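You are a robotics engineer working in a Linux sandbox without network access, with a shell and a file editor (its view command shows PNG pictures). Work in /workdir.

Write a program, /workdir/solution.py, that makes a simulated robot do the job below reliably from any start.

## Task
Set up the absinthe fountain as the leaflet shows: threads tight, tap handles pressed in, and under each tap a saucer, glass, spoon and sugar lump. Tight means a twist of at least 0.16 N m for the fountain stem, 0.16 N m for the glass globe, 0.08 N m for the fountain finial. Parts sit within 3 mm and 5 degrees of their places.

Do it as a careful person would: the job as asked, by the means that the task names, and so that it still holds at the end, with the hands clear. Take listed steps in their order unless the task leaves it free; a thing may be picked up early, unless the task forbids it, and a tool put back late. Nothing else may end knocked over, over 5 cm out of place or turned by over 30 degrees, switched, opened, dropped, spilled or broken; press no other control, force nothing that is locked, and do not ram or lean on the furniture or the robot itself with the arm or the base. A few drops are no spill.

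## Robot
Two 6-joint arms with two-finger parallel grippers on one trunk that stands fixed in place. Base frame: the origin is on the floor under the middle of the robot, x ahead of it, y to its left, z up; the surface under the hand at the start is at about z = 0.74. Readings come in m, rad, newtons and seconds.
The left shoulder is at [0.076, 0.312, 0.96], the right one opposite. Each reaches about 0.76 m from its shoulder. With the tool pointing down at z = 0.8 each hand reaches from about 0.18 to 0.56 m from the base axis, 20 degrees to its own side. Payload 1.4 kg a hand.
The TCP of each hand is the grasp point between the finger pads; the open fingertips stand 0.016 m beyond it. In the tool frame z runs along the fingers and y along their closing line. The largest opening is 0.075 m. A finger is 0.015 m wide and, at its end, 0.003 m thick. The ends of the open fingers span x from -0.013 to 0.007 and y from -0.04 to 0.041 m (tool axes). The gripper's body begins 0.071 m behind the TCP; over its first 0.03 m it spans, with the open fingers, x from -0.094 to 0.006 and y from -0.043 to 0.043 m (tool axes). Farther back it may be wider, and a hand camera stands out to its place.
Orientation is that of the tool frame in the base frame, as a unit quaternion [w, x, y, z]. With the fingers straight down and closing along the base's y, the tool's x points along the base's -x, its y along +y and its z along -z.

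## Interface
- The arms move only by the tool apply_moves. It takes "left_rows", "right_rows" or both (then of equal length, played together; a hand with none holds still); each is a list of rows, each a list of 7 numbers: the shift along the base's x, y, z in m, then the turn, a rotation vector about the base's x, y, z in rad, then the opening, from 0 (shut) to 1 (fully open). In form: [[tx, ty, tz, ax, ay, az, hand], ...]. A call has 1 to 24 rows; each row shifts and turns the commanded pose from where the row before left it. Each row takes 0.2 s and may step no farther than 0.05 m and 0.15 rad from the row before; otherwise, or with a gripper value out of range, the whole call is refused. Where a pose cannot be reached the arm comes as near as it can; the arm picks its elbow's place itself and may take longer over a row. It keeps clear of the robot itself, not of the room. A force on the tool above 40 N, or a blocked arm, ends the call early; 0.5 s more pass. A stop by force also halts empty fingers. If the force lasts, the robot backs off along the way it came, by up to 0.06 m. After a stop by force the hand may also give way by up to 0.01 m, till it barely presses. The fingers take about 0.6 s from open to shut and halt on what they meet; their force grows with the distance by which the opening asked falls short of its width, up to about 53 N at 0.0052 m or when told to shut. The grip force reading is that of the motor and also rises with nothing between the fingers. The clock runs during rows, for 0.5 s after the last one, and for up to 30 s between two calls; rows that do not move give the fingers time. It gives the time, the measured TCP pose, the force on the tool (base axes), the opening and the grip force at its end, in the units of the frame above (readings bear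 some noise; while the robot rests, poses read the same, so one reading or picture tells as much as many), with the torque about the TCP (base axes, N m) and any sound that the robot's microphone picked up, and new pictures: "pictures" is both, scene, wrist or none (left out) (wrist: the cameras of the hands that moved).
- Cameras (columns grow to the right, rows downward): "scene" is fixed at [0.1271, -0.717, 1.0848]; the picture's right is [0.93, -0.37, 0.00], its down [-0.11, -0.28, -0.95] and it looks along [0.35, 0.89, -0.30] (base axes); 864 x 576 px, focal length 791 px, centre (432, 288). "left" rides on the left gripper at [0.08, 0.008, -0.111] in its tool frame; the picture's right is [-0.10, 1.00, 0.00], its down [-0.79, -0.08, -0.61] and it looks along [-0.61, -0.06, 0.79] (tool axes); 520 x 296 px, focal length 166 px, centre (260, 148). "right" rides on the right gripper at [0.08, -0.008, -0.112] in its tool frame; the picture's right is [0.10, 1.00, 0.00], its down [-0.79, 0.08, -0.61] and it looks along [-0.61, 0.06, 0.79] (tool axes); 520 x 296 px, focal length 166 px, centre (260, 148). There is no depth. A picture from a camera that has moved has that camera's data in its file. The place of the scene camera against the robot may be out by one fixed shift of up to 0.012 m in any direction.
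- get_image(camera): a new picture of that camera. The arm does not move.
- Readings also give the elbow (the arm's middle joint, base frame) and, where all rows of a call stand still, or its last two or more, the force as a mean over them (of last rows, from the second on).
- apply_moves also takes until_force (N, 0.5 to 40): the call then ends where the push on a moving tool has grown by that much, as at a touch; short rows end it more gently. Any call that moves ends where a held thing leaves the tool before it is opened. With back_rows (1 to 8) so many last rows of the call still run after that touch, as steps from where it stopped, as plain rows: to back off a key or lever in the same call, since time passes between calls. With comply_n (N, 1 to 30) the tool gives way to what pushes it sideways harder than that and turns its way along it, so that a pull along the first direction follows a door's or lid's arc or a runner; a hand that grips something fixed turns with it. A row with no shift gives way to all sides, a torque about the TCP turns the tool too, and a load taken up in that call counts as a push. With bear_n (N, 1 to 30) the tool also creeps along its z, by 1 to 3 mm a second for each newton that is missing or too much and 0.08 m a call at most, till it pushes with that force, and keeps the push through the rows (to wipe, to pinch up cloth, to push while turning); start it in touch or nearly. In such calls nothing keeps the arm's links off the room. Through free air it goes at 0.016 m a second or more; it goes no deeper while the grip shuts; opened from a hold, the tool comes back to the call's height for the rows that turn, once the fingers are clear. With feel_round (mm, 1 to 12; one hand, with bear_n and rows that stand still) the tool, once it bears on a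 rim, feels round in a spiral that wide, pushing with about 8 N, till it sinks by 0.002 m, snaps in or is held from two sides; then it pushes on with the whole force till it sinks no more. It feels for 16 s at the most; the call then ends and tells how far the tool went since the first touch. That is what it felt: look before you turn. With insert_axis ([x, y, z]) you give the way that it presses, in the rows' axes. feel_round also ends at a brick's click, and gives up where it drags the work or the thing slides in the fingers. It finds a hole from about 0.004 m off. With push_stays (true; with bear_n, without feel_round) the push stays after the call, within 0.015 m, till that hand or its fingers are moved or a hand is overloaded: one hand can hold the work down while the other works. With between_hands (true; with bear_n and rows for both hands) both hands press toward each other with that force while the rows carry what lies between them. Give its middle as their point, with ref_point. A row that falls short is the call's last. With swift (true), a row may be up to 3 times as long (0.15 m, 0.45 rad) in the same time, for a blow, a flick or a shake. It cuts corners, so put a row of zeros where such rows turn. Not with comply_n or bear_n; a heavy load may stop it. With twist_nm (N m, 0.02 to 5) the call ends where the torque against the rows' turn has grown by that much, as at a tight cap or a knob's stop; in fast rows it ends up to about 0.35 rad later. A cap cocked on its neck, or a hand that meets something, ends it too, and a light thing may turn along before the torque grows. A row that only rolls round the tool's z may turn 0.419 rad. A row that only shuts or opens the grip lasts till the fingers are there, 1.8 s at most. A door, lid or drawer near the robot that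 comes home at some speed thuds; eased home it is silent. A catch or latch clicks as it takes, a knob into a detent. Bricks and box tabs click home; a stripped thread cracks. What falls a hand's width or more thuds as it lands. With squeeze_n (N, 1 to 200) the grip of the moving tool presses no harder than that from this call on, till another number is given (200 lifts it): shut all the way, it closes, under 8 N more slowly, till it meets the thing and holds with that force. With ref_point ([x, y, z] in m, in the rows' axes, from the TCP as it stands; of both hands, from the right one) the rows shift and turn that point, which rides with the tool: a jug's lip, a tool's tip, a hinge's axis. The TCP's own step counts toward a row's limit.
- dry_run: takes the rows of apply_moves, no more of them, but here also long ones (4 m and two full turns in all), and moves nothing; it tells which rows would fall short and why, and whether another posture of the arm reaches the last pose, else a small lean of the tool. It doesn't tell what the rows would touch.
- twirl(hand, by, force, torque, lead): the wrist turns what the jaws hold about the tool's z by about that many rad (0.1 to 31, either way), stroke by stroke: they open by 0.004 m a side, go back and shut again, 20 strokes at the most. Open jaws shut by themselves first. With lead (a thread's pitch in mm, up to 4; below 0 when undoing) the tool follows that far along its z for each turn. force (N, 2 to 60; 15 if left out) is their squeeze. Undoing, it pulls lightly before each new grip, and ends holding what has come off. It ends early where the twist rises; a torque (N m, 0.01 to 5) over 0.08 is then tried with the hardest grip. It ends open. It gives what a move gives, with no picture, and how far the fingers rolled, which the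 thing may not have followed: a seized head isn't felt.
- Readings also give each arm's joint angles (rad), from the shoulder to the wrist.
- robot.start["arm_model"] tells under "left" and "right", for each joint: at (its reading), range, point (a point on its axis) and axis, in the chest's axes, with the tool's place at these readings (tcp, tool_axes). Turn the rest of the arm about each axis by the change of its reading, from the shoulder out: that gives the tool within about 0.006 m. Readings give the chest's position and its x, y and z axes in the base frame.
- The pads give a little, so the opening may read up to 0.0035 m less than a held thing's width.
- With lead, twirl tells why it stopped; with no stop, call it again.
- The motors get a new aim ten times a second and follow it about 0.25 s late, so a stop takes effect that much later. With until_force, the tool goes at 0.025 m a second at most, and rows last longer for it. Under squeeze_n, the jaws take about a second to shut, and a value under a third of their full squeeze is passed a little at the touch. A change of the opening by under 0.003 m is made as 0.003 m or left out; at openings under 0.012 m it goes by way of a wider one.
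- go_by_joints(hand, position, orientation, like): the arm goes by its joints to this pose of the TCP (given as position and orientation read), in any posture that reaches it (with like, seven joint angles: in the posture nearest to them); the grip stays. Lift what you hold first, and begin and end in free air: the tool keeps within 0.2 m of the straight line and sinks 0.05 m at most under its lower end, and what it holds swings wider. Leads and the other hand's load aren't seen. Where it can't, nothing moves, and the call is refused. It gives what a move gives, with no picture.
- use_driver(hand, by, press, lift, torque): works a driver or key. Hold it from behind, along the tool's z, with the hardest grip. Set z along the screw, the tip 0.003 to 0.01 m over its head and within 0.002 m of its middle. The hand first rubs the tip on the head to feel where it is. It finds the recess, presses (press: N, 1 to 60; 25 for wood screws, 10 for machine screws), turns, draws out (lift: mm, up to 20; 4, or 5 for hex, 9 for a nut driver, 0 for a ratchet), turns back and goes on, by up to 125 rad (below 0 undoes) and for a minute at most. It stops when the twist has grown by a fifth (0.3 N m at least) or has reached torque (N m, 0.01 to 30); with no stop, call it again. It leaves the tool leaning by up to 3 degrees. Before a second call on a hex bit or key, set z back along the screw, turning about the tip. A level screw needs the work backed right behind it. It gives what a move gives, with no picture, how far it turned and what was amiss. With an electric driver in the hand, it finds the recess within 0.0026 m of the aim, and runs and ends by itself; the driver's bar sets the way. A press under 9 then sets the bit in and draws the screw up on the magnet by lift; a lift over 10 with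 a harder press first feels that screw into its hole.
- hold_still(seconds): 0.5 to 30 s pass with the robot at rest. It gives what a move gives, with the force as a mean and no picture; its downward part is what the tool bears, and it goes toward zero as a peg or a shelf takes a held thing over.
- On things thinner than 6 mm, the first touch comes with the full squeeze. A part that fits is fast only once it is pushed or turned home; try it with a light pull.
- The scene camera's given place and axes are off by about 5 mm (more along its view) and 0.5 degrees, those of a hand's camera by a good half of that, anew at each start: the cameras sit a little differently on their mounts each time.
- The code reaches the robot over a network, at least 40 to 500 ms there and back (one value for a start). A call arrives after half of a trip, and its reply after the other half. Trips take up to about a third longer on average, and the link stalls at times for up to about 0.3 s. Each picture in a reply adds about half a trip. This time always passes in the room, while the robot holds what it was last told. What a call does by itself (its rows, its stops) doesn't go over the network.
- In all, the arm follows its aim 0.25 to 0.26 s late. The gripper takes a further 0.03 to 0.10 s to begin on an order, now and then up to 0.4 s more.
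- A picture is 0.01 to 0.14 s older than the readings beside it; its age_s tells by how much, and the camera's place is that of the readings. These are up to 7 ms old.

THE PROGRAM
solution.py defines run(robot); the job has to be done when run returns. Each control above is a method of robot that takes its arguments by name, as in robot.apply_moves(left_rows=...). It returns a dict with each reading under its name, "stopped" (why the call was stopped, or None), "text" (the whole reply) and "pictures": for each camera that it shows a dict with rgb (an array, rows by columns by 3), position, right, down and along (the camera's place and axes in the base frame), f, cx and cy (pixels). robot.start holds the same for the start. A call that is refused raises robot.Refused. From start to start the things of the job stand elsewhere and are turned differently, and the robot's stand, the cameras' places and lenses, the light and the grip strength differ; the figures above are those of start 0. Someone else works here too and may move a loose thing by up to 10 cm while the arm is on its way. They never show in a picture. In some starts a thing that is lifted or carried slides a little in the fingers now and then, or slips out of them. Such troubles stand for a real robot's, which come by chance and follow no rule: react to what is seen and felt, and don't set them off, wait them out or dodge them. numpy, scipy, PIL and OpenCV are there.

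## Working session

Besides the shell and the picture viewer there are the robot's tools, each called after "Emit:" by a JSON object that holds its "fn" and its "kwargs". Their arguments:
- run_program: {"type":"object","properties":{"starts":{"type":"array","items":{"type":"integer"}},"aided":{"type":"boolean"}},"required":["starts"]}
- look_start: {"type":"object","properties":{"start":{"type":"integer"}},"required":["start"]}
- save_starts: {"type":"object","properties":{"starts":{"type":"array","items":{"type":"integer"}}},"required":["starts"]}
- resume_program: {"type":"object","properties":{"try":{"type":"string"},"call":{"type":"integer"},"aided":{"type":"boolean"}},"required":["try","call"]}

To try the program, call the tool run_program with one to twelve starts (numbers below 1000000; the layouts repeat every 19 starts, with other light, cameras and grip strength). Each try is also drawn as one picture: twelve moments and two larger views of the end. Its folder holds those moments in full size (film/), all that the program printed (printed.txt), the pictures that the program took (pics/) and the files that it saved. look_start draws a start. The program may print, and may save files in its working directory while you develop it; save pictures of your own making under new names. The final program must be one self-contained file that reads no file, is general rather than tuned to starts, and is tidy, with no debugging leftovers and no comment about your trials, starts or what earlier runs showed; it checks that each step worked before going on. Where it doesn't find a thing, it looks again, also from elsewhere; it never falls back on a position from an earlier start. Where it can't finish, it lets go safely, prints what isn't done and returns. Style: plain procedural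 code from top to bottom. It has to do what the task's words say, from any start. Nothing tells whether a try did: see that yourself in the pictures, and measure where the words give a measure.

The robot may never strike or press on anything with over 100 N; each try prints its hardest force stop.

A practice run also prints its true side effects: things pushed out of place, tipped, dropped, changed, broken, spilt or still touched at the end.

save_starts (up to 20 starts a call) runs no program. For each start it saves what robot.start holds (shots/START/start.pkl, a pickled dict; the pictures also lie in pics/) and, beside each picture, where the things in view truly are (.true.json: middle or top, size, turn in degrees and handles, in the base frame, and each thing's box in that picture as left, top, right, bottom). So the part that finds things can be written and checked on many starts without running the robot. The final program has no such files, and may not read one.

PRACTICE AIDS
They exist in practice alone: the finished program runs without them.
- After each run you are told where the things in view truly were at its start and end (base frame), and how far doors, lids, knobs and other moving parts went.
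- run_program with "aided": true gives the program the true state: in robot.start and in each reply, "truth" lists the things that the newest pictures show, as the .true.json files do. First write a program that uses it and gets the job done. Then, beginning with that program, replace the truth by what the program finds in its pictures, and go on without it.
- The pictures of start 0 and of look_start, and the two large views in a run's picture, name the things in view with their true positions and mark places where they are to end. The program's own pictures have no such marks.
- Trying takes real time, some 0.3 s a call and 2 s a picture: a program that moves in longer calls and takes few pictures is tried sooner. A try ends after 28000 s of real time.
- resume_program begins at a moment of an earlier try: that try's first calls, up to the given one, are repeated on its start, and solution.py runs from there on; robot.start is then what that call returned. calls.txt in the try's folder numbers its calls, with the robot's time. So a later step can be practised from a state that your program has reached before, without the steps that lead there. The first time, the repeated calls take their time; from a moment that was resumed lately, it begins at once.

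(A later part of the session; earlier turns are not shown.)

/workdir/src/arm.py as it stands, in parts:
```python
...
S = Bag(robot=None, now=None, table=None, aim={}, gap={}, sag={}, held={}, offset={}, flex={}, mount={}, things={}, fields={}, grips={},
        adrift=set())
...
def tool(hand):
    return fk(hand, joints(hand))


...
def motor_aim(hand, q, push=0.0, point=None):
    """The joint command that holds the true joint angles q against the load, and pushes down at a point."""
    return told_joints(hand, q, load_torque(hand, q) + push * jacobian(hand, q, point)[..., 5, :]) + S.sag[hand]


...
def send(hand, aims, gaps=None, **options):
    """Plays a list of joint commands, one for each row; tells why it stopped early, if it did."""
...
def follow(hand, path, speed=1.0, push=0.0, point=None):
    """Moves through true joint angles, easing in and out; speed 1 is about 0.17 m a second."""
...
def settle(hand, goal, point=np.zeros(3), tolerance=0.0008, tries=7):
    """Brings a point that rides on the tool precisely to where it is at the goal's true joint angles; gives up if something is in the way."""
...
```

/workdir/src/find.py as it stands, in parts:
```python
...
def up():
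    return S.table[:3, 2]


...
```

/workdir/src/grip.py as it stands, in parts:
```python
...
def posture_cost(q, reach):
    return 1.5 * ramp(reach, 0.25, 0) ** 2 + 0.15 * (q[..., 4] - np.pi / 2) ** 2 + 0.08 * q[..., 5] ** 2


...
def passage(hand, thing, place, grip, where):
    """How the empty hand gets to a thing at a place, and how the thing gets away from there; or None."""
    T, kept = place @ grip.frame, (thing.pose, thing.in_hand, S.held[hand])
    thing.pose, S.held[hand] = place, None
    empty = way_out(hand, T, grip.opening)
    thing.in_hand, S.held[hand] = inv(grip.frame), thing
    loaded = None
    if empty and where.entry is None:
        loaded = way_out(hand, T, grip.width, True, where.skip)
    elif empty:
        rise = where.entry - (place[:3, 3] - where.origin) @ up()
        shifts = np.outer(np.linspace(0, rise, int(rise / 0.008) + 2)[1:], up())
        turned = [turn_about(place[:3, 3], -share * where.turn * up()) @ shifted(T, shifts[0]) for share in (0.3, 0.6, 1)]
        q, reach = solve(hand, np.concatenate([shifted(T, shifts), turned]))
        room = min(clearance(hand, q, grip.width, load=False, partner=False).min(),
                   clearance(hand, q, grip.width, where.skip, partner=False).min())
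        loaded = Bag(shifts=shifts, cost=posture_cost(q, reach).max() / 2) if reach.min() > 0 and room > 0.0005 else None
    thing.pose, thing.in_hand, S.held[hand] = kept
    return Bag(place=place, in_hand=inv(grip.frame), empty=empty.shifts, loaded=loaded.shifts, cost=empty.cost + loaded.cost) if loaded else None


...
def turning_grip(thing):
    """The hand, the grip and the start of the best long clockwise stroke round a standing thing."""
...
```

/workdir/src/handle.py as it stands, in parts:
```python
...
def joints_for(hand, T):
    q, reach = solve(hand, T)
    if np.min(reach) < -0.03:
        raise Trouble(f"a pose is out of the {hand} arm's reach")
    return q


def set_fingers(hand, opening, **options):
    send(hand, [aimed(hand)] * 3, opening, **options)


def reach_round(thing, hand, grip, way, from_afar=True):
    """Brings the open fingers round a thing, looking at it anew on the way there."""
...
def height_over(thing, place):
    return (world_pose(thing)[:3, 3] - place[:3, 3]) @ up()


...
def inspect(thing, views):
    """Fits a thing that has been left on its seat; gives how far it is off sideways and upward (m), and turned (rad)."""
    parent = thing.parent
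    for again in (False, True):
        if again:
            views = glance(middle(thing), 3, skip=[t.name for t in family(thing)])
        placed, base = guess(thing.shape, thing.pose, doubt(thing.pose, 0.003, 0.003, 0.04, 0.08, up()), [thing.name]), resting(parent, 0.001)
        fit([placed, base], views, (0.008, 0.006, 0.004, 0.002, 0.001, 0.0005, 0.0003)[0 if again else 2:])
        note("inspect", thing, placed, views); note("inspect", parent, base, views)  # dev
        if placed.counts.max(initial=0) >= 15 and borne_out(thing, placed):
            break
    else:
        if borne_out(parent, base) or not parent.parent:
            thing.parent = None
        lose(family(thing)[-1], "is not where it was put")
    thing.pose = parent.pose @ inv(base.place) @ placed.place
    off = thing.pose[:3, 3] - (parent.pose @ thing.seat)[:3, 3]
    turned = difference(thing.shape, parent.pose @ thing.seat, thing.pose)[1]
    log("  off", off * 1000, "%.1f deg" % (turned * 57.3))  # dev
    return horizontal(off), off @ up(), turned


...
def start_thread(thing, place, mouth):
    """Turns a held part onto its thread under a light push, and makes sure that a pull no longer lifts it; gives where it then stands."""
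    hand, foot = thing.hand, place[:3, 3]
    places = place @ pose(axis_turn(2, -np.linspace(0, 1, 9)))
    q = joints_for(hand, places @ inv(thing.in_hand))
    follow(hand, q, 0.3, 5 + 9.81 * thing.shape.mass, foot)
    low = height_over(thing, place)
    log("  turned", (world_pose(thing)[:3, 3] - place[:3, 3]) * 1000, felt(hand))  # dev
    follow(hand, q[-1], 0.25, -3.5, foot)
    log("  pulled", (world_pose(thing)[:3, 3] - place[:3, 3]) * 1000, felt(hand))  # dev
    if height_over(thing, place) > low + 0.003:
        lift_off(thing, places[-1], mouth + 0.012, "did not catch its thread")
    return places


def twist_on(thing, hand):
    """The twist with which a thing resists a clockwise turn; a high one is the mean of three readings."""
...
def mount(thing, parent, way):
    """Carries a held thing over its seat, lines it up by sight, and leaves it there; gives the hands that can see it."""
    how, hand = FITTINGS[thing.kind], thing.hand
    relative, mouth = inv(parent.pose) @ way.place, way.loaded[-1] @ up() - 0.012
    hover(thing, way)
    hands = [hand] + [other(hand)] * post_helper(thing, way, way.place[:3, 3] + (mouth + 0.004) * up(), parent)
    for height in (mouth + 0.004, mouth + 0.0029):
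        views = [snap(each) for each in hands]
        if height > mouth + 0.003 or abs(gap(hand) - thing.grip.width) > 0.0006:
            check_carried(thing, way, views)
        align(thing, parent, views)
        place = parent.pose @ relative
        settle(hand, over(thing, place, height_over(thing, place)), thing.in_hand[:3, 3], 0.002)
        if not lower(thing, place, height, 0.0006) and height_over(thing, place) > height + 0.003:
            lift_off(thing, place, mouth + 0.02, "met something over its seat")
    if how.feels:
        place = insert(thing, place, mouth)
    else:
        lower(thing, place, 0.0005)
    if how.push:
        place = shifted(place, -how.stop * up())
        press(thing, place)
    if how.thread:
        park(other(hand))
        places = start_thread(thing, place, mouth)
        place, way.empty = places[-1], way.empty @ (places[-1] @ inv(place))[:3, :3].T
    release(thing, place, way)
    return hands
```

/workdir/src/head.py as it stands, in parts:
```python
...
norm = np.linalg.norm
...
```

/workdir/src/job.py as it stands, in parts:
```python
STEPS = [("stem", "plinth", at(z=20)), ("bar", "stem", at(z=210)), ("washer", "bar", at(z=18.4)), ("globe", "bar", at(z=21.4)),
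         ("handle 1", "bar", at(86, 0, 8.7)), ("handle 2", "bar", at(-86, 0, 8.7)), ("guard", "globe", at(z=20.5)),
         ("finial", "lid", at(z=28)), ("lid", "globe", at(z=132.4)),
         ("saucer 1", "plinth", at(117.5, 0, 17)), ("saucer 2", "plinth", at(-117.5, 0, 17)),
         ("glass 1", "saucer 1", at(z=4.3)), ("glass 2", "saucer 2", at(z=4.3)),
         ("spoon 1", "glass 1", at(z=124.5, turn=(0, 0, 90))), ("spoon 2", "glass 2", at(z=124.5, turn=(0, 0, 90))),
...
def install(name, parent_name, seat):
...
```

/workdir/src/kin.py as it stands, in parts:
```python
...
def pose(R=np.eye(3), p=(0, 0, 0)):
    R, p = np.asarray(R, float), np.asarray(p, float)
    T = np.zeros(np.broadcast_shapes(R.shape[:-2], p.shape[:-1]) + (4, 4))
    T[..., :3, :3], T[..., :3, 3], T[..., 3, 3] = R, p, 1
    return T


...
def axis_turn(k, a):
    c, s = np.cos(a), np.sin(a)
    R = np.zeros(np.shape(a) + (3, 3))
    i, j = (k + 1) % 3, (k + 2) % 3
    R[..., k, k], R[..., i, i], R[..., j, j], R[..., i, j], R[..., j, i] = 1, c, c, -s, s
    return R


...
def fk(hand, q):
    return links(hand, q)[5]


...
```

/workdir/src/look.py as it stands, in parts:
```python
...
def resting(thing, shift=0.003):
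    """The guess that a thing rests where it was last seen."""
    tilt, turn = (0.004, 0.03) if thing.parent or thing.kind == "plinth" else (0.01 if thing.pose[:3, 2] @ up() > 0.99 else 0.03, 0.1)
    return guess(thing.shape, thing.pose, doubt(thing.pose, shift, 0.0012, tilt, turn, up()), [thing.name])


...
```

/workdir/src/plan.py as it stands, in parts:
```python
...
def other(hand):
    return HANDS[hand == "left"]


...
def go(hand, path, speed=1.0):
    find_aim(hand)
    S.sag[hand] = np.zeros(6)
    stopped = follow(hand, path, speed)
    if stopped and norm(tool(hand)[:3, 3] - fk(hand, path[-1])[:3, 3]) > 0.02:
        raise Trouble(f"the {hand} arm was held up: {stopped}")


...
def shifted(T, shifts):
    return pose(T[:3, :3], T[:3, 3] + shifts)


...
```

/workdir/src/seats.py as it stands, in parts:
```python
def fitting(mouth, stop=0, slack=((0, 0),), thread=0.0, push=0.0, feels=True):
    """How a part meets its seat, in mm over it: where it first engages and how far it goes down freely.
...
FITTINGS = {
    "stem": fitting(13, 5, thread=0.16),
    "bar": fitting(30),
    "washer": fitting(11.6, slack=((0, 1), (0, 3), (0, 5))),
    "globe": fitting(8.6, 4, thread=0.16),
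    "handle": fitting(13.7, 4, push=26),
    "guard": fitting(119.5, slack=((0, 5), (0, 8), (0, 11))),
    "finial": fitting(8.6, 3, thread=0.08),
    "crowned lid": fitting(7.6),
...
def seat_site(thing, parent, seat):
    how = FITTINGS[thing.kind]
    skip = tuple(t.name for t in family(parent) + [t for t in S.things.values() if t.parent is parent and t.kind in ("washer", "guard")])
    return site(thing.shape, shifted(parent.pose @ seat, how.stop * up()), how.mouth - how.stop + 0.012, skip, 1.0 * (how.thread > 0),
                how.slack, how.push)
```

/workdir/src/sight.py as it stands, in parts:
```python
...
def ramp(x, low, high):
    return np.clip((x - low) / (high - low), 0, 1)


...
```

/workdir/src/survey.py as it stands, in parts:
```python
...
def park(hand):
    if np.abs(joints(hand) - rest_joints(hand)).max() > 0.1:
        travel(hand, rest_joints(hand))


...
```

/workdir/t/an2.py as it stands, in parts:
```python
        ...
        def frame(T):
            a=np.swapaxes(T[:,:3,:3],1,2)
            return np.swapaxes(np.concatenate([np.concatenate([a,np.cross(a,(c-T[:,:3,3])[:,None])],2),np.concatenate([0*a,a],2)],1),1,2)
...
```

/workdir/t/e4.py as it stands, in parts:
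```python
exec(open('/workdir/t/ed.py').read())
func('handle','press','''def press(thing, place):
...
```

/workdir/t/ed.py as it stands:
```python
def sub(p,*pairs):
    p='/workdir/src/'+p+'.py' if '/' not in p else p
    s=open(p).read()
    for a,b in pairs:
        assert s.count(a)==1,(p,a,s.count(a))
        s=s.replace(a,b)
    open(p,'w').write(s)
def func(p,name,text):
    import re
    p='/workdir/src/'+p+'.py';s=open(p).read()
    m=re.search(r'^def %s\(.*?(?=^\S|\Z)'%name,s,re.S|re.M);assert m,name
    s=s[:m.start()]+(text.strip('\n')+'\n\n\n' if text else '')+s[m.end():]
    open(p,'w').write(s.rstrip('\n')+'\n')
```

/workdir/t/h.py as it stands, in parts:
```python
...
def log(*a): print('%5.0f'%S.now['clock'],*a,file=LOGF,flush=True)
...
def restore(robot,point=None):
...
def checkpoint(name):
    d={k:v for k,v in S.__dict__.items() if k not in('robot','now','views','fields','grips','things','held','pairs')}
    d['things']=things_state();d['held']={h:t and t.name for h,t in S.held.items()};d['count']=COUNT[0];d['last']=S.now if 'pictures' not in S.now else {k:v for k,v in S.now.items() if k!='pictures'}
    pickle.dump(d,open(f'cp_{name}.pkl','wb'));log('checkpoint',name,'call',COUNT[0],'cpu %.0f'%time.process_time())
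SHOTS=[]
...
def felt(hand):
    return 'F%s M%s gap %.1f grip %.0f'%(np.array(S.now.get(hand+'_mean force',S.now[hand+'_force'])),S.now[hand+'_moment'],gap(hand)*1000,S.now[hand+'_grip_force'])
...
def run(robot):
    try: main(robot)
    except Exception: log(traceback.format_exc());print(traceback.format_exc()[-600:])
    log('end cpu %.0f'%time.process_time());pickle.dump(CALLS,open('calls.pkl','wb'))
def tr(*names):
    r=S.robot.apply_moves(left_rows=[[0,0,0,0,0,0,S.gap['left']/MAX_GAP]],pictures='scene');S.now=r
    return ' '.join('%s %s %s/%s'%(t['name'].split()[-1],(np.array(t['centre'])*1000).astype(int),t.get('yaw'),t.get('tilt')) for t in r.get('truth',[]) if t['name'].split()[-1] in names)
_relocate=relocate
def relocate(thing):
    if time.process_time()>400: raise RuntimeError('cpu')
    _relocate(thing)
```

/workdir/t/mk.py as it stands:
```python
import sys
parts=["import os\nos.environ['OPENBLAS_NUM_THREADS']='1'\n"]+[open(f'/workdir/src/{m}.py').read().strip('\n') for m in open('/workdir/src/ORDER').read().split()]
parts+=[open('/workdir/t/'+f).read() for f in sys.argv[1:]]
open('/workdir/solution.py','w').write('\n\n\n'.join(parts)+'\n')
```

View /workdir/t/a.png

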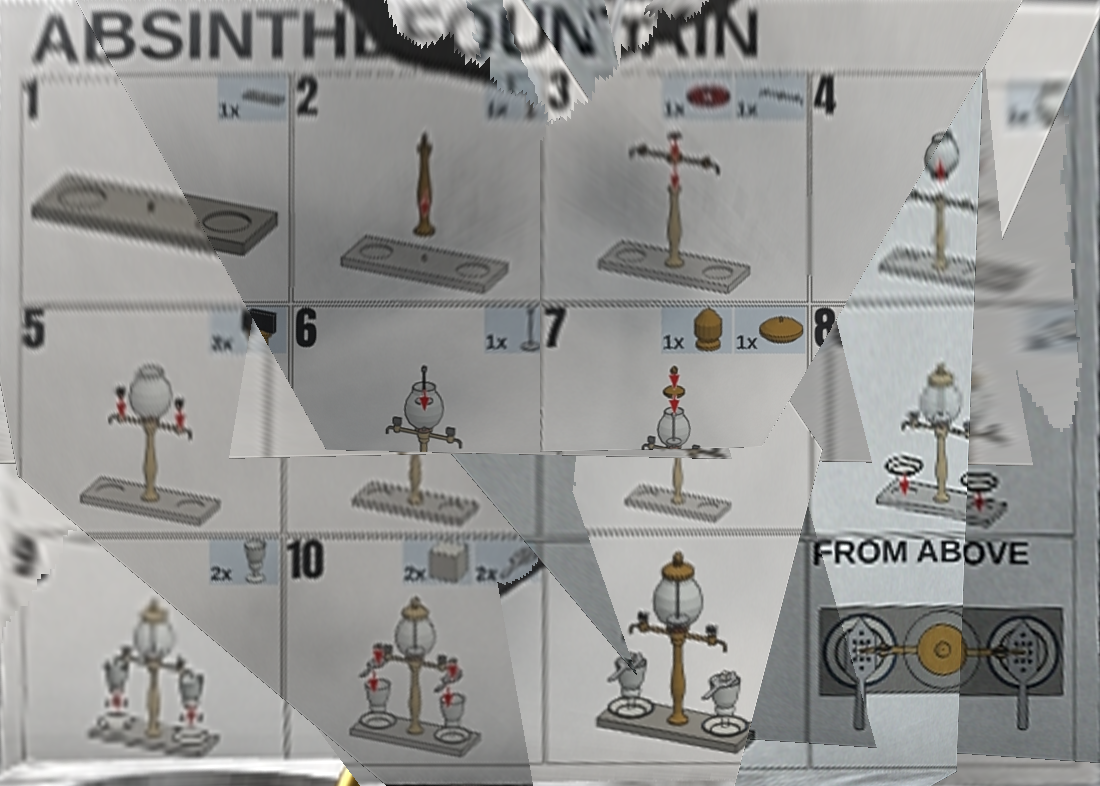

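```bash
cd /workdir; python3 - <<'E'
exec(open('/workdir/t/ed.py').read())
func('seats','fitting','''def fitting(mouth, stop=0, slack=((0, 0),), thread=0.0, start=0.0, push=0.0, feels=True):
    """How a part meets its seat, in mm over it: where it first engages and how far it goes down freely.

    Slack lists tilts (rad) and further heights at which it may be let go. Thread is the twist (N m) that it needs, and start the turn (rad)
    after which it stands by itself. Push is the force (N) that presses it home, and a part that feels has to find a hole or a pin.
    """
    return Bag(mouth=mouth / 1000, stop=stop / 1000, slack=[(tilt, lift / 1000) for tilt, lift in slack], thread=thread, start=start,
               push=push, feels=feels)''')
sub('seats',('fitting(13, 5, thread=0.16)','fitting(13, 5, thread=0.16, start=1.0)'),('fitting(8.6, 4, thread=0.16)','fitting(8.6, 4, thread=0.16, start=1.0)'),
('fitting(8.6, 3, thread=0.08)','fitting(8.6, 4.5, thread=0.08)'),("""skip, 1.0 * (how.thread > 0),
                how.slack, how.push)""","skip, how.start, how.slack, how.push)"))
sub('handle',("""    if how.thread:
        park(other(hand))""","""    if how.start:
        park(other(hand))"""),('-np.linspace(0, 1, 9)))','-np.linspace(0, FITTINGS[thing.kind].start, 9)))'),
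('resting(parent, 0.001)','resting(parent, 0.001 if parent.parent else 0.003)'))
sub('grip',('cost=posture_cost(q, reach).max() / 2)','cost=posture_cost(q, reach).max() / 2 + 2 * ramp(room, 0.005, 0) ** 2)'))
E
cat > t/x21.py <<'E'
def main(robot):
    restore(robot,'/workdir/runs/032_start3/cp_guard.pkl')
    for n,p,seat in STEPS[7:]:
        install(n,p,seat);log(tr('bar','lid',n.split()[0].replace('sugar','lump')))
E
python3 - <<'E'
s=open('/workdir/t/h.py').read()
s=s.replace("    if time.process_time()>400: raise RuntimeError('cpu')","    LOST[0]+=1\n    if time.process_time()>400 or LOST[0]>LOST[1]: raise RuntimeError('cpu')").replace("_relocate=relocate","_relocate=relocate;LOST=[0,3]")
s=s.replace("print(traceback.format_exc()[-600:])","print(traceback.format_exc()[-150:])")
open('/workdir/t/h.py','w').write(s)
E
python3 t/mk.py h.py x21.py
```

```text
(no output)
```

Emit:
{"fn": "resume_program", "kwargs": {"try": "032_start3", "call": 703, "aided": true}}

```text
start 3: the program ran to its end; ended at 3337 s after 1131 calls; force stops 0; side effects: none; picture: runs/033_start3/film.png
truly, at the start (base frame, m): marble plinth middle [0.444, 0.275, 0.756], turned -93.0 degrees; tap bar middle [0.307, 0.257, 0.777], turned -102.0 degrees; rubber washer middle [0.306, 0.457, 0.757], turned -79.0 degrees; ice guard middle [0.455, -0.071, 0.796], turned 166.0 degrees; fountain lid middle [0.538, -0.276, 0.758], turned -125.0 degrees; bistro saucer middle [0.341, 0.729, 0.75], turned 118.0 degrees; absinthe glass middle [0.629, 0.566, 0.802], turned 93.0 degrees; absinthe spoon middle [0.494, 0.593, 0.753], turned 169.0 degrees; sugar lump middle [0.374, -0.245, 0.752], turned -130.0 degrees; bistro saucer middle [0.49, 0.728, 0.75], turned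 -174.0 degrees; absinthe glass middle [0.608, 0.681, 0.802], turned 0.0 degrees; absinthe spoon middle [0.479, 0.514, 0.753], turned 169.0 degrees; sugar lump middle [0.359, -0.276, 0.752], turned -100.0 degrees; fountain stem middle [0.685, 0.487, 0.86], turned -84.0 degrees; glass globe middle [0.624, -0.062, 0.81], turned -96.0 degrees; fountain finial middle [0.304, 0.069, 0.751], turned 120.0 degrees
truly, at the end (base frame, m): marble plinth middle [0.444, 0.276, 0.756], turned -93.0 degrees; tap bar middle [0.444, 0.276, 0.975], turned -92.0 degrees; ice guard middle [0.444, 0.278, 1.069], turned -155.0 degrees; fountain lid middle [0.495, -0.285, 0.758], turned 71.0 degrees; bistro saucer middle [0.341, 0.729, 0.75], turned 118.0 degrees; absinthe glass middle [0.629, 0.566, 0.802], turned 93.0 degrees; absinthe spoon middle [0.494, 0.593, 0.753], turned 169.0 degrees; sugar lump middle [0.374, -0.245, 0.752], turned -130.0 degrees; bistro saucer middle [0.49, 0.728, 0.75], turned -174.0 degrees; absinthe glass middle [0.608, 0.681, 0.802], turned 0.0 degrees; absinthe spoon middle [0.479, 0.514, 0.753], turned 169.0 degrees; sugar lump middle [0.359, -0.276, 0.752], turned -100.0 degrees; fountain stem middle [0.444, 0.276, 0.88], turned -78.0 degrees; glass globe middle [0.444, 0.276, 1.061], turned -70.0 degrees; fountain finial middle [0.495, -0.285, 0.785], turned -61.0 degrees; tap handle middle [0.441, 0.19, 0.996], turned 89.0 degrees
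^^^^^^^^^^^^^^^^
  File "solution.py", line 482, in lose
    raise Trouble(f"the {thing.name} {why}")
<run_path>.Trouble: the lid is not where it was
```

```bash
cd /workdir; grep -v "\] place \|\] hold " runs/033_start3/log.txt | cut -c1-170 | head -70
```

```text
 1415 ===== finial right c2.4 at [ 0.   0.  17.8] w22/36 p49/41 to [ 535.3 -276.6  768. ] final
 1442   shut, expected 21.6 F[0.1 0.1 0.3] M[0.0, 0.0, -0.01] gap 20.9 grip 28
 1466   [5] align finial d[0.2 -0.1 -0.3] r[0. -0.1 0.1] sup [35  0] [50  0]
 1466   [7] align lid d[-0.7 0.  0.8] r[0. 0.1 0.1] sup [85 41] [43 77]
 1480   [9] align finial d[0.3 -0.1 -0.6] r[0. -0.1 0.1] sup [32  0] [51  0]
 1480   [11] align lid d[0.1 1. 0.6] r[-0.  0.1 -0. ] sup [90 50] [38 58]
 1492   dab [0. 0. 0.] [ 0.3  0.  -0. ] h -0.7 mouth 4.1 F[0.9 0.8 0.4] M[-0.01, 0.01, 0.01] gap 20.9 grip 28
 1495 checkpoint finial_started call 754 cpu 7
 1495 ===== tighten finial right c3.7 [ 0.   0.  16.4] 18 pitch 71
 1511 TROUBLE the lid is not where it was
 1539   [15] found 0.78 lid d[0.8 0.2 -0.1] r[0.1 -0.3 -0. ] sup [57 51 46 55] [106  95  74  96]
 1539 checkpoint finial_started call 775 cpu 11
 1539 ===== tighten finial right c3.6 [ 0.   0.  16.7] 18 pitch 86
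 1583   stroke 0.01 0.02 -0.00 0.04 0.02 0.05 0.03 0.01 0.02 [1.  1.3 1.7] F[2.  1.1 8.5] M[-0.14, 0.17, 0.03] gap 20.4 grip 42
 1617   stroke 0.06 0.07 0.03 0.06 0.01 0.06 0.03 0.05 -0.00 [-0.   0.2  3.3] F[2.  0.8 8.8] M[-0.14, 0.2, 0.01] gap 20.9 grip 46
 1650   stroke 0.02 0.05 0.05 0.03 0.04 0.03 -0.01 0.01 0.01 [ 0.1 -1.3  3.6] F[ 0.5  0.6 11.5] M[-0.2, 0.27, 0.01] gap 20.4 grip 44
 1680   stroke 0.04 0.04 -0.00 0.06 0.04 0.06 0.01 -0.01 0.02 [-0.4 -0.5  0.6] F[ 4.3 -0.5 10. ] M[-0.06, 0.29, 0.04] gap 20.4 grip 42
 1713   stroke 0.02 -0.02 -0.02 0.03 0.04 0.02 0.00 -0.01 0.06 [0.2 0.  3.1] F[0.5 0.6 9.6] M[-0.13, 0.27, 0.06] gap 20.9 grip 42
 1744   stroke 0.03 0.04 0.05 0.01 0.03 0.02 0.03 0.01 0.04 [0.8 0.3 3.7] F[ 3.4  0.8 10. ] M[-0.24, 0.28, 0.06] gap 20.4 grip 44
 1775   stroke 0.03 0.00 0.03 0.03 0.00 0.02 0.02 -0.01 0.06 [-0.9  0.4 -0.8] F[-3.2  0.2  9.1] M[-0.07, 0.14, 0.05] gap 20.4 grip 42
 1806   stroke 0.02 0.02 0.05 0.00 0.04 0.04 0.05 0.00 0.05 [-0.5 -1.6  0.8] F[-3.   0.3 10.8] M[-0.12, 0.24, 0.04] gap 20.9 grip 43
 1838   stroke 0.07 0.02 0.02 0.02 0.01 -0.00 0.03 0.03 -0.01 [-0.5  0.5 -2. ] F[3.2 0.9 8. ] M[-0.03, 0.28, 0.01] gap 20.4 grip 42
 1869   stroke 0.02 0.05 0.02 0.04 0.01 0.07 0.03 0.01 0.06 [-1.1  2.7 -0.2] F[-3.   0.5  9.2] M[-0.06, 0.21, 0.04] gap 20.6 grip 42
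 1900   stroke 0.00 0.05 0.06 0.02 0.04 0.03 0.03 0.00 -0.01 [1.1 1.2 0.2] F[0.8 1.4 9.5] M[-0.23, 0.21, 0.0] gap 20.9 grip 43
 1932   stroke 0.03 0.00 0.04 0.00 0.03 0.04 -0.01 0.01 -0.00 [0.1 0.7 2.3] F[ 2.   1.4 10.2] M[-0.22, 0.23, 0.01] gap 20.4 grip 42
 1968   stroke 0.04 0.04 0.04 0.04 0.02 0.04 0.07 0.09 0.04 [-3.1 -2.4 -1.2] F[-1.6  0.  10.7] M[-0.21, -0.17, 0.04] gap 20.6 grip 42
 1983 TROUBLE the finial did not come tight
 1983 checkpoint finial_started call 994 cpu 13
 1983 ===== tighten finial right c3.7 [ 0.   0.  16.4] 18 pitch 71
 2030   stroke 0.06 0.07 0.07 0.08 0.09 0.08 0.03 0.08 0.10 [  1.1 -13.6  -1.4] F[ 0.9 -1.9  9.6] M[-0.07, 0.06, 0.07] gap 20.6 grip 44
 2077   stroke 0.04 0.09 0.09 0.07 0.10 0.08 0.08 0.04 0.04 [-3.7  0.7 -2. ] F[-2.1 -0.6  9.4] M[-0.02, -0.22, 0.02] gap 20.2 grip 44
 2121   stroke 0.10 0.07 0.07 0.05 0.03 0.14 0.08 0.08 0.09 [  5.1 -19.3   0.1] F[ 1.5 -1.7 10. ] M[-0.2, 0.21, 0.09] gap 20.4 grip 45
 2134   settle blocked [-3.4  2.2 -4. ] [-6.3  1.8 -9.8] F[-1.1 -1.7  3.7] M[0.05, -0.07, -0.05] gap 43.4 grip 0
 2141 TROUBLE the finial did not come tight
 2141 checkpoint finial_started call 1098 cpu 14
 2141 ===== tighten finial right c3.7 [ 0.  0. 16.] 18 pitch 80
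 2144 TROUBLE the lid is not where it was
 2177   [23] found 0.78 lid d[1.7 -0.7 -0.5] r[0.1 -0.3 0. ] sup [59 55 54 41] [103 116  86  89]
 2177 checkpoint finial_started call 1115 cpu 16
 2177 ===== tighten finial right c3.7 [ 0.   0.  17.6] 18 pitch 81
 2233   stroke 0.11 0.11 0.13 0.11 0.09 0.08 0.06 0.10 0.09 [  4.1 -15.4   3.1] F[ 0.9 -2.2 10.2] M[-0.09, 0.24, 0.07] gap 20.4 grip 42
 2275   stroke 0.05 0.02 0.07 0.08 0.05 0.05 0.07 0.04 0.05 [-2.3  0.7 -0.3] F[0.5 0.  8.6] M[-0.18, -0.18, 0.05] gap 20.6 grip 45
 2315   stroke 0.12 0.05 0.06 0.04 0.05 0.04 0.05 0.06 0.07 [ 12.9 -12.3   1.1] F[ 1.6 -1.5  8.9] M[-0.24, 0.17, 0.07] gap 20.2 grip 45
 2363   stroke 0.10 0.09 0.07 0.08 0.06 0.09 0.07 0.07 0.09 [-2.4 -1.3 -0.1] F[ 0.8 -0.4  9.6] M[-0.03, 0.02, 0.07] gap 19.9 grip 57
 2406   stroke 0.08 0.05 0.07 0.06 0.06 0.08 0.06 0.11 0.07 [  9.7 -17.6   1.2] F[ 2.  -1.6  9.6] M[-0.18, 0.15, 0.06] gap 20.4 grip 57
 2451   stroke 0.07 0.07 0.11 0.04 0.08 0.09 0.09 0.06 0.08 [-2.4 -9.3  0. ] F[ 1.6 -1.4  9.9] M[-0.03, 0.23, 0.09] gap 20.2 grip 56
 2491   stroke 0.07 0.10 0.06 0.06 0.08 0.04 0.08 0.04 0.05 [  1.3 -16.7   5.8] F[-1.9 -3.8  9.5] M[-0.05, 0.18, 0.08] gap 20.4 grip 57
 2539   stroke 0.08 0.11 0.11 0.09 0.11 0.13 0.09 0.12 0.04 [-2.7 -3.5  1.6] F[-2.  -1.6  9.7] M[-0.02, -0.3, 0.03] gap 19.9 grip 57
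 2578   stroke 0.10 0.08 0.07 0.07 0.01 0.06 0.07 0.06 0.11 [ -0.6 -12.7  -0.4] F[ 0.2 -1.8  8.8] M[-0.1, 0.21, 0.06] gap 20.2 grip 57
 2623   stroke 0.06 0.09 0.09 0.02 0.13 0.08 0.08 0.10 0.08 [-1.8 -5.7  2.2] F[ 1.2 -1.2  9.9] M[0.05, 0.11, 0.08] gap 20.6 grip 57
 2668   stroke 0.13 0.11 0.10 0.10 0.09 0.09 0.06 0.09 0.07 [ 6.6 -8.1 -0. ] F[ 6.  -1.6  9.3] M[-0.18, 0.26, 0.06] gap 20.2 grip 57
 2713   stroke 0.10 0.06 0.05 0.08 0.07 0.13 0.12 0.11 0.10 [-2.4 -3.2 -0. ] F[-0.1 -0.8  9.5] M[-0.08, 0.03, 0.09] gap 20.4 grip 58
 2754   stroke 0.01 0.10 0.03 0.05 0.05 0.06 0.05 0.07 0.09 [ 0.2 -1.7 -1.9] F[-1.1 -0.6  9.6] M[-0.13, -0.07, 0.08] gap 20.4 grip 57
 2770 TROUBLE the finial did not come tight
 2770 checkpoint finial_started call 1490 cpu 19
 2770 ===== tighten finial right c3.8 [ 0.   0.  16.1] 18 pitch 80
 2810   stroke 0.07 0.07 0.05 0.07 0.10 0.08 0.05 0.07 0.07 [-4.7  6.  -0.6] F[1.  0.6 8.4] M[-0.05, -0.21, 0.08] gap 20.4 grip 42
 2854   stroke 0.09 0.04 0.07 0.06 0.07 0.05 0.07 0.03 0.03 [  0.2 -11.   -1.1] F[-0.5 -0.2  9.9] M[-0.1, 0.16, 0.04] gap 20.4 grip 42
 2885    #1567 apply_moves stopped in row 6 (right hand): the held thing left the tool; the commanded pose is now the measured one
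 2897   stroke 0.09 0.12 0.09 0.09 0.02 0.03 0.00 0.04 -0.03 [ -5.4  -5.2 -27.6] F[-3.6 -0.7  6.6] M[0.04, -0.31, -0.03] gap 0.0 grip 33
 2917 TROUBLE the finial did not come tight
 2917 checkpoint finial_started call 1582 cpu 20
 2917 ===== tighten finial right c3.7 [ 0.   0.  16.4] 18 pitch 71
 2922 TROUBLE the lid is not where it was
 2974   [29] found 0.68 lid d[1.4 2.1 1. ] r[0. -0.2 0. ] sup [47 44 46 43 50] [ 97 116 102  68  52]
 2974 checkpoint finial_started call 1611 cpu 23
 2974 ===== tighten finial right c3.6 [ 0.   0.  18.3] 18 pitch 89
 3023   stroke 0.05 0.09 0.06 0.08 0.06 0.09 0.06 0.11 0.09 [ 0.2 -2.3 -1. ] F[0.4 0.2 9.2] M[-0.09, 0.0, 0.1] gap 20.4 grip 42
 3063   stroke 0.09 0.07 0.05 0.08 0.05 0.06 0.07 0.06 0.07 [-2.  -0.9  1.1] F[-0.1 -0.2 10.2] M[0.01, -0.02, 0.05] gap 20.6 grip 46
 3109   stroke 0.08 0.08 0.05 0.10 0.11 0.04 0.09 0.08 0.08 [ 1.8 -5.2 -0.3] F[ 1.4 -0.2  8.9] M[-0.09, 0.17, 0.07] gap 20.4 grip 44
```

```bash
cd /workdir; cat > t/x22.py <<'E'
def main(robot):
    restore(robot,'/workdir/runs/033_start3/cp_finial_started.pkl')
    thing=S.things['finial'];stroke=turning_grip(thing);hand,grip=stroke.hand,stroke.grip
    log(hand,len(stroke.angles),"pitch %.0f" % np.degrees(np.arcsin(-grip.frame[2, 2])),tr('lid','finial'))
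    reach_round(thing,hand,grip,stroke);set_fingers(hand,0,squeeze_n=60)
    a=0
    def Q(angles): return joints_for(hand,thing.pose@pose(axis_turn(2,-np.array(angles)))@grip.frame)
    for push in (4,10,18,26,30):
        q=Q([a])[0];aim_=motor_aim(hand,q,push,thing.pose[:3,3])
        log('push',push,'lag',norm(fk(hand,aim_)[:3,3]-fk(hand,q)[:3,3])*1000)
        for nm in (0.2,0.1):
            follow(hand,Q([a]),0.3,push,thing.pose[:3,3]);log('  pushed',felt(hand),(tool(hand)[:3,3]-fk(hand,Q([a])[0])[:3,3])*1000)
            qs=Q(a+np.linspace(0,.25,9)[1:]);a+=.25
            st=send(hand,motor_aim(hand,qs,push,thing.pose[:3,3]),twist_nm=nm)
            log('  nm',nm,'stop',st,felt(hand),(tool(hand)[:3,3]-fk(hand,Q([a])[0])[:3,3])*1000)
            log('   ',['%.2f'%twist_on(thing,hand) for _ in range(2)],tr('lid','finial'))
    follow(hand,Q([a]),0.3);set_fingers(hand,grip.opening);log(tr('lid','finial'))
E
python3 t/mk.py h.py x22.py
```

```text
(no output)
```

Emit:
{"fn": "resume_program", "kwargs": {"try": "033_start3", "call": 1611, "aided": true}}

```text
start 3: the program ran to its end; ended at 3002 s after 13 calls; force stops 1, the hardest at 49 N; side effects: none; picture: runs/034_start3/film.png
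truly, at the start (base frame, m): marble plinth middle [0.444, 0.275, 0.756], turned -93.0 degrees; tap bar middle [0.307, 0.257, 0.777], turned -102.0 degrees; rubber washer middle [0.306, 0.457, 0.757], turned -79.0 degrees; ice guard middle [0.455, -0.071, 0.796], turned 166.0 degrees; fountain lid middle [0.538, -0.276, 0.758], turned -125.0 degrees; bistro saucer middle [0.341, 0.729, 0.75], turned 118.0 degrees; absinthe glass middle [0.629, 0.566, 0.802], turned 93.0 degrees; absinthe spoon middle [0.494, 0.593, 0.753], turned 169.0 degrees; sugar lump middle [0.374, -0.245, 0.752], turned -130.0 degrees; bistro saucer middle [0.49, 0.728, 0.75], turned -174.0 degrees; absinthe glass middle [0.608, 0.681, 0.802], turned 0.0 degrees; absinthe spoon middle [0.479, 0.514, 0.753], turned 169.0 degrees; sugar lump middle [0.359, -0.276, 0.752], turned -100.0 degrees; fountain stem middle [0.685, 0.487, 0.86], turned -84.0 degrees; glass globe middle [0.624, -0.062, 0.81], turned -96.0 degrees; fountain finial middle [0.304, 0.069, 0.751], turned 120.0 degrees
truly, at the end (base frame, m): marble plinth middle [0.444, 0.276, 0.756], turned -93.0 degrees; tap bar middle [0.444, 0.276, 0.975], turned -92.0 degrees; ice guard middle [0.444, 0.278, 1.069], turned -155.0 degrees; fountain lid middle [0.522, -0.265, 0.758], turned -40.0 degrees; bistro saucer middle [0.341, 0.729, 0.75], turned 118.0 degrees; absinthe glass middle [0.629, 0.566, 0.802], turned 93.0 degrees; absinthe spoon middle [0.494, 0.593, 0.753], turned 169.0 degrees; sugar lump middle [0.374, -0.245, 0.752], turned -130.0 degrees; bistro saucer middle [0.49, 0.728, 0.75], turned -174.0 degrees; absinthe glass middle [0.608, 0.681, 0.802], turned 0.0 degrees; absinthe spoon middle [0.479, 0.514,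 0.753], turned 169.0 degrees; sugar lump middle [0.359, -0.276, 0.752], turned -100.0 degrees; fountain stem middle [0.444, 0.276, 0.88], turned -78.0 degrees; glass globe middle [0.444, 0.276, 1.061], turned -70.0 degrees; fountain finial middle [0.522, -0.265, 0.785], turned -172.0 degrees; tap handle middle [0.441, 0.19, 0.996], turned 89.0 degrees
^^^^^^^^^^^^^^^^
  File "solution.py", line 482, in lose
    raise Trouble(f"the {thing.name} {why}")
<run_path>.Trouble: the lid is not where it was
```

```bash
cd /workdir; grep -v "\] place \|\] hold " runs/034_start3/log.txt | cut -c1-220 | head -70
```

```text
 2976 right 18 pitch 89 lid [ 522 -265  758] -40.0/0 finial [ 522 -265  785] -172.0/0
 2982   settle blocked [-147.7  -96.9 -130.6] [ -30.5  -68.8 -234.4] F[-0.4  0.1  0.5] M[0.01, 0.03, -0.04] gap 43.2 grip 0
 2982    #1839 apply_moves stopped in row 16 (right hand): the force on the tool passed its limit at 49 N (the readings are from after the stop); the commanded pose is now the measured one
 3000   settle blocked [  0.1 -15.5 -23.5] [  0.9 -15.8 -23.2] F[1.5 0.  0.6] M[0.02, 0.04, -0.01] gap 43.2 grip 0
 3002 Traceback (most recent call last):
  File "solution.py", line 2409, in run
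    try: main(robot)
         ~~~~^^^^^^^
  File "solution.py", line 2427, in main
    reach_round(thing,hand,grip,stroke);set_fingers(hand,0,squeeze_n=60)
    ~~~~~~~~~~~^^^^^^^^^^^^^^^^^^^^^^^^
  File "solution.py", line 1926, in reach_round
    check_place(thing, views + [snap(hand)], 0.002)
    ~~~~~~~~~~~^^^^^^^^^^^^^^^^^^^^^^^^^^^^^^^^^^^^
  File "solution.py", line 1808, in check_place
    lose(family(thing)[-1], "is not where it was")
    ~~~~^^^^^^^^^^^^^^^^^^^^^^^^^^^^^^^^^^^^^^^^^^
  File "solution.py", line 482, in lose
    raise Trouble(f"the {thing.name} {why}")
<run_path>.Trouble: the lid is not where it was

 3002 end cpu 3
```

```bash
cd /workdir; python3 - <<'E'
s=open('/workdir/t/h.py').read()
s=s.replace("pickle.dump(d,open(f'cp_{name}.pkl','wb'))","name+='_%d'%COUNT[0]*os.path.exists(f'cp_{name}.pkl');pickle.dump(d,open(f'cp_{name}.pkl','wb'))")
open('/workdir/t/h.py','w').write(s)
E
cat > t/x22.py <<'E'
def tighten(thing):
    stroke=turning_grip(thing);hand,grip=stroke.hand,stroke.grip
    log(hand,len(stroke.angles),"pitch %.0f" % np.degrees(np.arcsin(-grip.frame[2, 2])),tr('lid','finial'))
    reach_round(thing,hand,grip,stroke)
    def Q(angles): return joints_for(hand,thing.pose@pose(axis_turn(2,-np.array(angles)))@grip.frame)
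    seat=thing.parent.pose@thing.seat
    for k in range(int(39/stroke.angles[-1])+1):
        set_fingers(hand,0,squeeze_n=40)
        follow(hand,Q(stroke.angles),1.2,8,thing.pose[:3,3]);tw=twist_on(thing,hand)
        follow(hand,Q(stroke.angles[-1:]),.25)
        thing.pose=shifted(thing.pose,-min(.00013*stroke.angles[-1],max(height_over(thing,seat),0))*up())
        set_fingers(hand,grip.opening);follow(hand,Q(stroke.angles[::-1]),1.2);settle(hand,Q([0])[0],tolerance=.0015,tries=2)
        log('%.2f'%tw,tr('lid','finial'))
    checkpoint('down')
    set_fingers(hand,0,squeeze_n=60)
    a=0
    for push in (4,10,18,26,30):
        q=Q([a])[0];aim_=motor_aim(hand,q,push,thing.pose[:3,3])
        log('push',push,'lag',norm(fk(hand,aim_)[:3,3]-fk(hand,q)[:3,3])*1000)
        for nm in (0.2,0.1):
            follow(hand,Q([a]),0.3,push,thing.pose[:3,3]);log('  pushed',felt(hand),(tool(hand)[:3,3]-fk(hand,Q([a])[0])[:3,3])*1000)
            qs=Q(a+np.linspace(0,.25,9)[1:]);a+=.25
            st=send(hand,motor_aim(hand,qs,push,thing.pose[:3,3]),twist_nm=nm)
            log('  nm',nm,'stop',st,felt(hand),(tool(hand)[:3,3]-fk(hand,Q([a])[0])[:3,3])*1000)
            log('   ',['%.2f'%twist_on(thing,hand) for _ in range(2)],tr('lid','finial'))
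    follow(hand,Q([a]),0.3);set_fingers(hand,grip.opening);log(tr('lid','finial'))
    raise RuntimeError
def main(robot):
    restore(robot);install(*STEPS[7])
E
python3 t/mk.py h.py x22.py
```

```text
(no output)
```

Emit:
{"fn": "run_program", "kwargs": {"starts": [3], "aided": true}}

```text
start 3: the program ran to its end; ended at 443 s after 219 calls; force stops 0; side effects: none; picture: runs/035_start3/film.png
truly, at the start (base frame, m): marble plinth middle [0.444, 0.275, 0.756], turned -93.0 degrees; tap bar middle [0.307, 0.257, 0.777], turned -102.0 degrees; rubber washer middle [0.306, 0.457, 0.757], turned -79.0 degrees; ice guard middle [0.455, -0.071, 0.796], turned 166.0 degrees; fountain lid middle [0.538, -0.276, 0.758], turned -125.0 degrees; bistro saucer middle [0.341, 0.729, 0.75], turned 118.0 degrees; absinthe glass middle [0.629, 0.566, 0.802], turned 93.0 degrees; absinthe spoon middle [0.494, 0.593, 0.753], turned 169.0 degrees; sugar lump middle [0.374, -0.245, 0.752], turned -130.0 degrees; bistro saucer middle [0.49, 0.728, 0.75], turned -174.0 degrees; absinthe glass middle [0.608, 0.681, 0.802], turned 0.0 degrees; absinthe spoon middle [0.479, 0.514, 0.753], turned 169.0 degrees; sugar lump middle [0.359, -0.276, 0.752], turned -100.0 degrees; fountain stem middle [0.685, 0.487, 0.86], turned -84.0 degrees; glass globe middle [0.624, -0.062, 0.81], turned -96.0 degrees; fountain finial middle [0.304, 0.069, 0.751], turned 120.0 degrees
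truly, at the end (base frame, m): marble plinth middle [0.444, 0.275, 0.756], turned -93.0 degrees; tap bar middle [0.307, 0.257, 0.777], turned -102.0 degrees; rubber washer middle [0.306, 0.457, 0.757], turned -79.0 degrees; ice guard middle [0.455, -0.071, 0.796], turned 166.0 degrees; fountain lid middle [0.529, -0.265, 0.758], turned -107.0 degrees; bistro saucer middle [0.341, 0.729, 0.75], turned 118.0 degrees; absinthe glass middle [0.629, 0.566, 0.802], turned 93.0 degrees; absinthe spoon middle [0.494, 0.593, 0.753], turned 169.0 degrees; sugar lump middle [0.374, -0.245, 0.752], turned -130.0 degrees; bistro saucer middle [0.49, 0.728, 0.75], turned -174.0 degrees; absinthe glass middle [0.608, 0.681, 0.802], turned 0.0 degrees; absinthe spoon middle [0.479, 0.514, 0.753], turned 169.0 degrees; sugar lump middle [0.359, -0.276, 0.752], turned -100.0 degrees; fountain stem middle [0.685, 0.487, 0.86], turned -84.0 degrees; glass globe middle [0.624, -0.062, 0.81], turned -96.0 degrees; fountain finial middle [0.529, -0.265, 0.785], turned -134.0 degrees
n.tight = tighten(thing), True
                        ~~~~~~~^^^^^^^
  File "solution.py", line 2449, in tighten
    raise RuntimeError
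RuntimeError
```

```bash
cd /workdir; grep -v "\] place \|\] hold " runs/035_start3/log.txt | cut -c1-200 | head -80
```

```text
    0 ===== finial right c3.4 at [ 0.   0.  17.5] w22/36 p60/28 to [ 535.3 -276.6  768. ] final
   22   shut, expected 21.6 F[-0.8 -0.3  0.4] M[-0.02, 0.02, 0.01] gap 20.6 grip 27
   45   [5] align finial d[-0.3 -0.  0.4] r[0. -0.4 -0. ] sup [38 21] [87 19]
   45   [7] align lid d[-0.9 1.6 0.8] r[0. 0.2 0.1] sup [52 31] [141 126]
   57   [9] align finial d[-0.1 0. -0. ] r[-0. -0.2 0. ] sup [38 38] [88 18]
   57   [11] align lid d[0.1 -0.8 0. ] r[0.2 0.1 0.1] sup [51 39] [137 125]
   73   dab [0. 0. 0.] [ 2.7 -1.1 -0. ] h -0.1 mouth 4.1 F[-2.5  0.   1.3] M[-0.04, 0.05, -0.01] gap 20.4 grip 27
   77 checkpoint finial_started call 52 cpu 6
   78 right 18 pitch 89 lid [ 539 -277  758] -125.0/0 finial [ 539 -277  789] -152.0/0
  123 0.05 lid [ 538 -275  758] -128.0/0 finial [ 538 -275  789] 39.0/0
  141 0.03 lid [ 539 -275  758] -128.0/0 finial [ 539 -275  789] -130.0/0
  160 0.01 lid [ 539 -276  758] -128.0/0 finial [ 539 -276  788] 60.0/0
  178 0.01 lid [ 538 -276  758] -128.0/0 finial [ 538 -276  788] -109.0/0
  196 -0.01 lid [ 539 -276  758] -128.0/0 finial [ 539 -276  788] 82.0/0
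  213 0.04 lid [ 539 -275  758] -129.0/0 finial [ 539 -275  787] -88.0/0
  230 0.02 lid [ 537 -274  758] -131.0/0 finial [ 537 -274  787] 103.0/0
  247 -0.02 lid [ 538 -273  758] -133.0/0 finial [ 538 -273  786] -67.0/0
  264 -0.00 lid [ 540 -275  758] -134.0/0 finial [ 540 -275  786] 123.0/0
  280 -0.01 lid [ 540 -275  758] -134.0/0 finial [ 540 -275  786] -45.0/0
  297 -0.02 lid [ 539 -275  758] -135.0/0 finial [ 539 -275  785] 144.0/0
  314 -0.02 lid [ 539 -275  758] -135.0/0 finial [ 539 -275  785] -25.0/0
  332 0.06 lid [ 538 -276  758] -167.0/0 finial [ 538 -276  785] 170.0/0
  352 0.09 lid [ 541 -285  758] 26.0/0 finial [ 541 -285  785] -1.0/0
  352 checkpoint down call 161 cpu 8
  353 push 4 lag 10.878853411193228
  355   pushed F[-1.9  0.   3.7] M[0.0, 0.02, 0.01] gap 20.4 grip 57 [ 0.2 -0.1  0.1]
  357   nm 0.2 stop  F[-2.9 -1.1  3.2] M[0.08, -0.02, 0.02] gap 20.4 grip 57 [-0.2 -0.2  0.3]
  358     ['0.01', '0.01'] lid [ 537 -284  759] 12.0/0 finial [ 537 -284  785] -14.0/0
  360   pushed F[ 0.9 -0.3  3.8] M[0.06, 0.03, 0.03] gap 20.4 grip 56 [-0.1 -0.1  0.4]
  362   nm 0.1 stop  F[-1.3  0.   2.7] M[-0.09, 0.07, 0.06] gap 20.4 grip 57 [-0.4 -0.3  0.2]
  363     ['0.05', '0.05'] lid [ 535 -282  758] -2.0/0 finial [ 535 -282  785] -28.0/0
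  363 push 10 lag 32.4604153821725
  365   pushed F[-2.2  0.6 10.9] M[-0.01, -0.21, 0.03] gap 20.4 grip 57 [-0.1 -0.   0.1]
  368   nm 0.2 stop  F[-1.  -0.1  8.5] M[0.05, -0.06, 0.07] gap 20.4 grip 57 [-0.6 -0.4  0.1]
  369     ['0.07', '0.07'] lid [ 533 -281  758] -15.0/0 finial [ 533 -281  785] -42.0/0
  371   pushed F[-2.3 -0.4  8.9] M[-0.03, -0.02, 0.05] gap 20.4 grip 57 [-0.6 -0.7  0.1]
  374   nm 0.1 stop  F[-0.5  0.4  9.5] M[-0.01, 0.1, 0.09] gap 20.4 grip 57 [-0.8 -1.6  0.1]
  379     ['0.09', '0.09'] lid [ 532 -281  758] -29.0/0 finial [ 532 -281  785] -56.0/0
  379 push 18 lag 60.18944195614416
  381   pushed F[-1.2  0.3 18.8] M[0.02, 0.31, 0.06] gap 20.4 grip 57 [-0.7 -1.6  0.3]
  385   nm 0.2 stop  F[-0.3 -0.6 17.9] M[0.07, 0.11, 0.16] gap 20.4 grip 57 [-3.4 -2.3  0.1]
  390     ['0.16', '0.15'] lid [ 529 -280  758] -42.0/0 finial [ 529 -280  785] -69.0/0
  391   pushed F[-0.1  0.1 17.6] M[0.02, 0.12, 0.09] gap 20.4 grip 57 [-3.3 -2.1 -0.1]
  395   nm 0.1 stop  F[ 1.4  0.3 17.4] M[0.13, 0.1, 0.19] gap 20.4 grip 57 [-4.9 -2.7 -0. ]
  400     ['0.18', '0.17'] lid [ 527 -279  758] -56.0/0 finial [ 527 -279  785] -83.0/0
  400 push 26 lag 88.58723064107093
  402   pushed F[ 1.  -1.  26.1] M[0.05, 0.3, 0.15] gap 20.4 grip 57 [-5.2 -1.9 -0.4]
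  406   nm 0.2 stop  F[-1.8 -2.  26.4] M[0.14, 0.05, 0.2] gap 20.2 grip 57 [-7.4 -3.5 -0.1]
  411     ['0.21', '0.16'] lid [ 525 -277  758] -67.0/0 finial [ 525 -277  785] -94.0/0
  412   pushed F[-0.3 -0.6 26. ] M[0.13, 0.07, 0.14] gap 20.2 grip 56 [-7.3 -3.2 -0.2]
  412    #201 apply_moves stopped in row 2 (right hand): the torque grew by the amount asked; the commanded pose is now the measured one
  413   nm 0.1 stop stopped in row 2 (right hand): the torque grew by the amount asked; the commanded pose is now the measured one F[0.  0.4 1.1] M[0.01, 0.0, 0.04] gap 20.2 grip 57 [-13.   -3.2   0.4
  414     ['0.03', '0.03'] lid [ 518 -278  759] -68.0/1 finial [ 519 -278  785] -94.0/1
  414 push 30 lag 105.92188983065661
  418   pushed F[-2.3 -0.3 30.2] M[0.44, -0.09, 0.28] gap 20.2 grip 58 [-17.8  -1.6  -3.1]
  421   nm 0.2 stop  F[ 0.5 -1.  29.8] M[0.46, -0.02, 0.13] gap 20.2 grip 57 [-21.    0.6  -2. ]
  426     ['0.19', '0.22'] lid [ 514 -271  758] -91.0/0 finial [ 514 -271  785] -117.0/0
  428   pushed F[-1.6 -1.1 30.4] M[0.41, -0.14, 0.13] gap 20.2 grip 57 [-21.2   1.9  -2.4]
  431   nm 0.1 stop  F[-2.8 -0.9 30.1] M[0.51, -0.53, 0.04] gap 20.4 grip 58 [-24.8   6.8  -2.3]
  436     ['0.13', '0.14'] lid [ 512 -265  759] -105.0/0 finial [ 512 -265  785] -131.0/0
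  442 lid [ 529 -265  758] -107.0/0 finial [ 529 -265  785] -134.0/0
  442 Traceback (most recent call last):
  File "solution.py", line 2409, in run
    try: main(robot)
         ~~~~^^^^^^^
  File "solution.py", line 2451, in main
    restore(robot);install(*STEPS[7])
                   ~~~~~~~^^^^^^^^^^^
  File "solution.py", line 2335, in install
    if advance(thing, parent, seat, plan):
       ~~~~~~~^^^^^^^^^^^^^^^^^^^^^^^^^^^
  File "solution.py", line 2321, in advance
    hands, plan.tight = tighten(thing), True
                        ~~~~~~~^^^^^^^
  File "solution.py", line 2449, in tighten
    raise RuntimeError
RuntimeError

  442 end cpu 8
```

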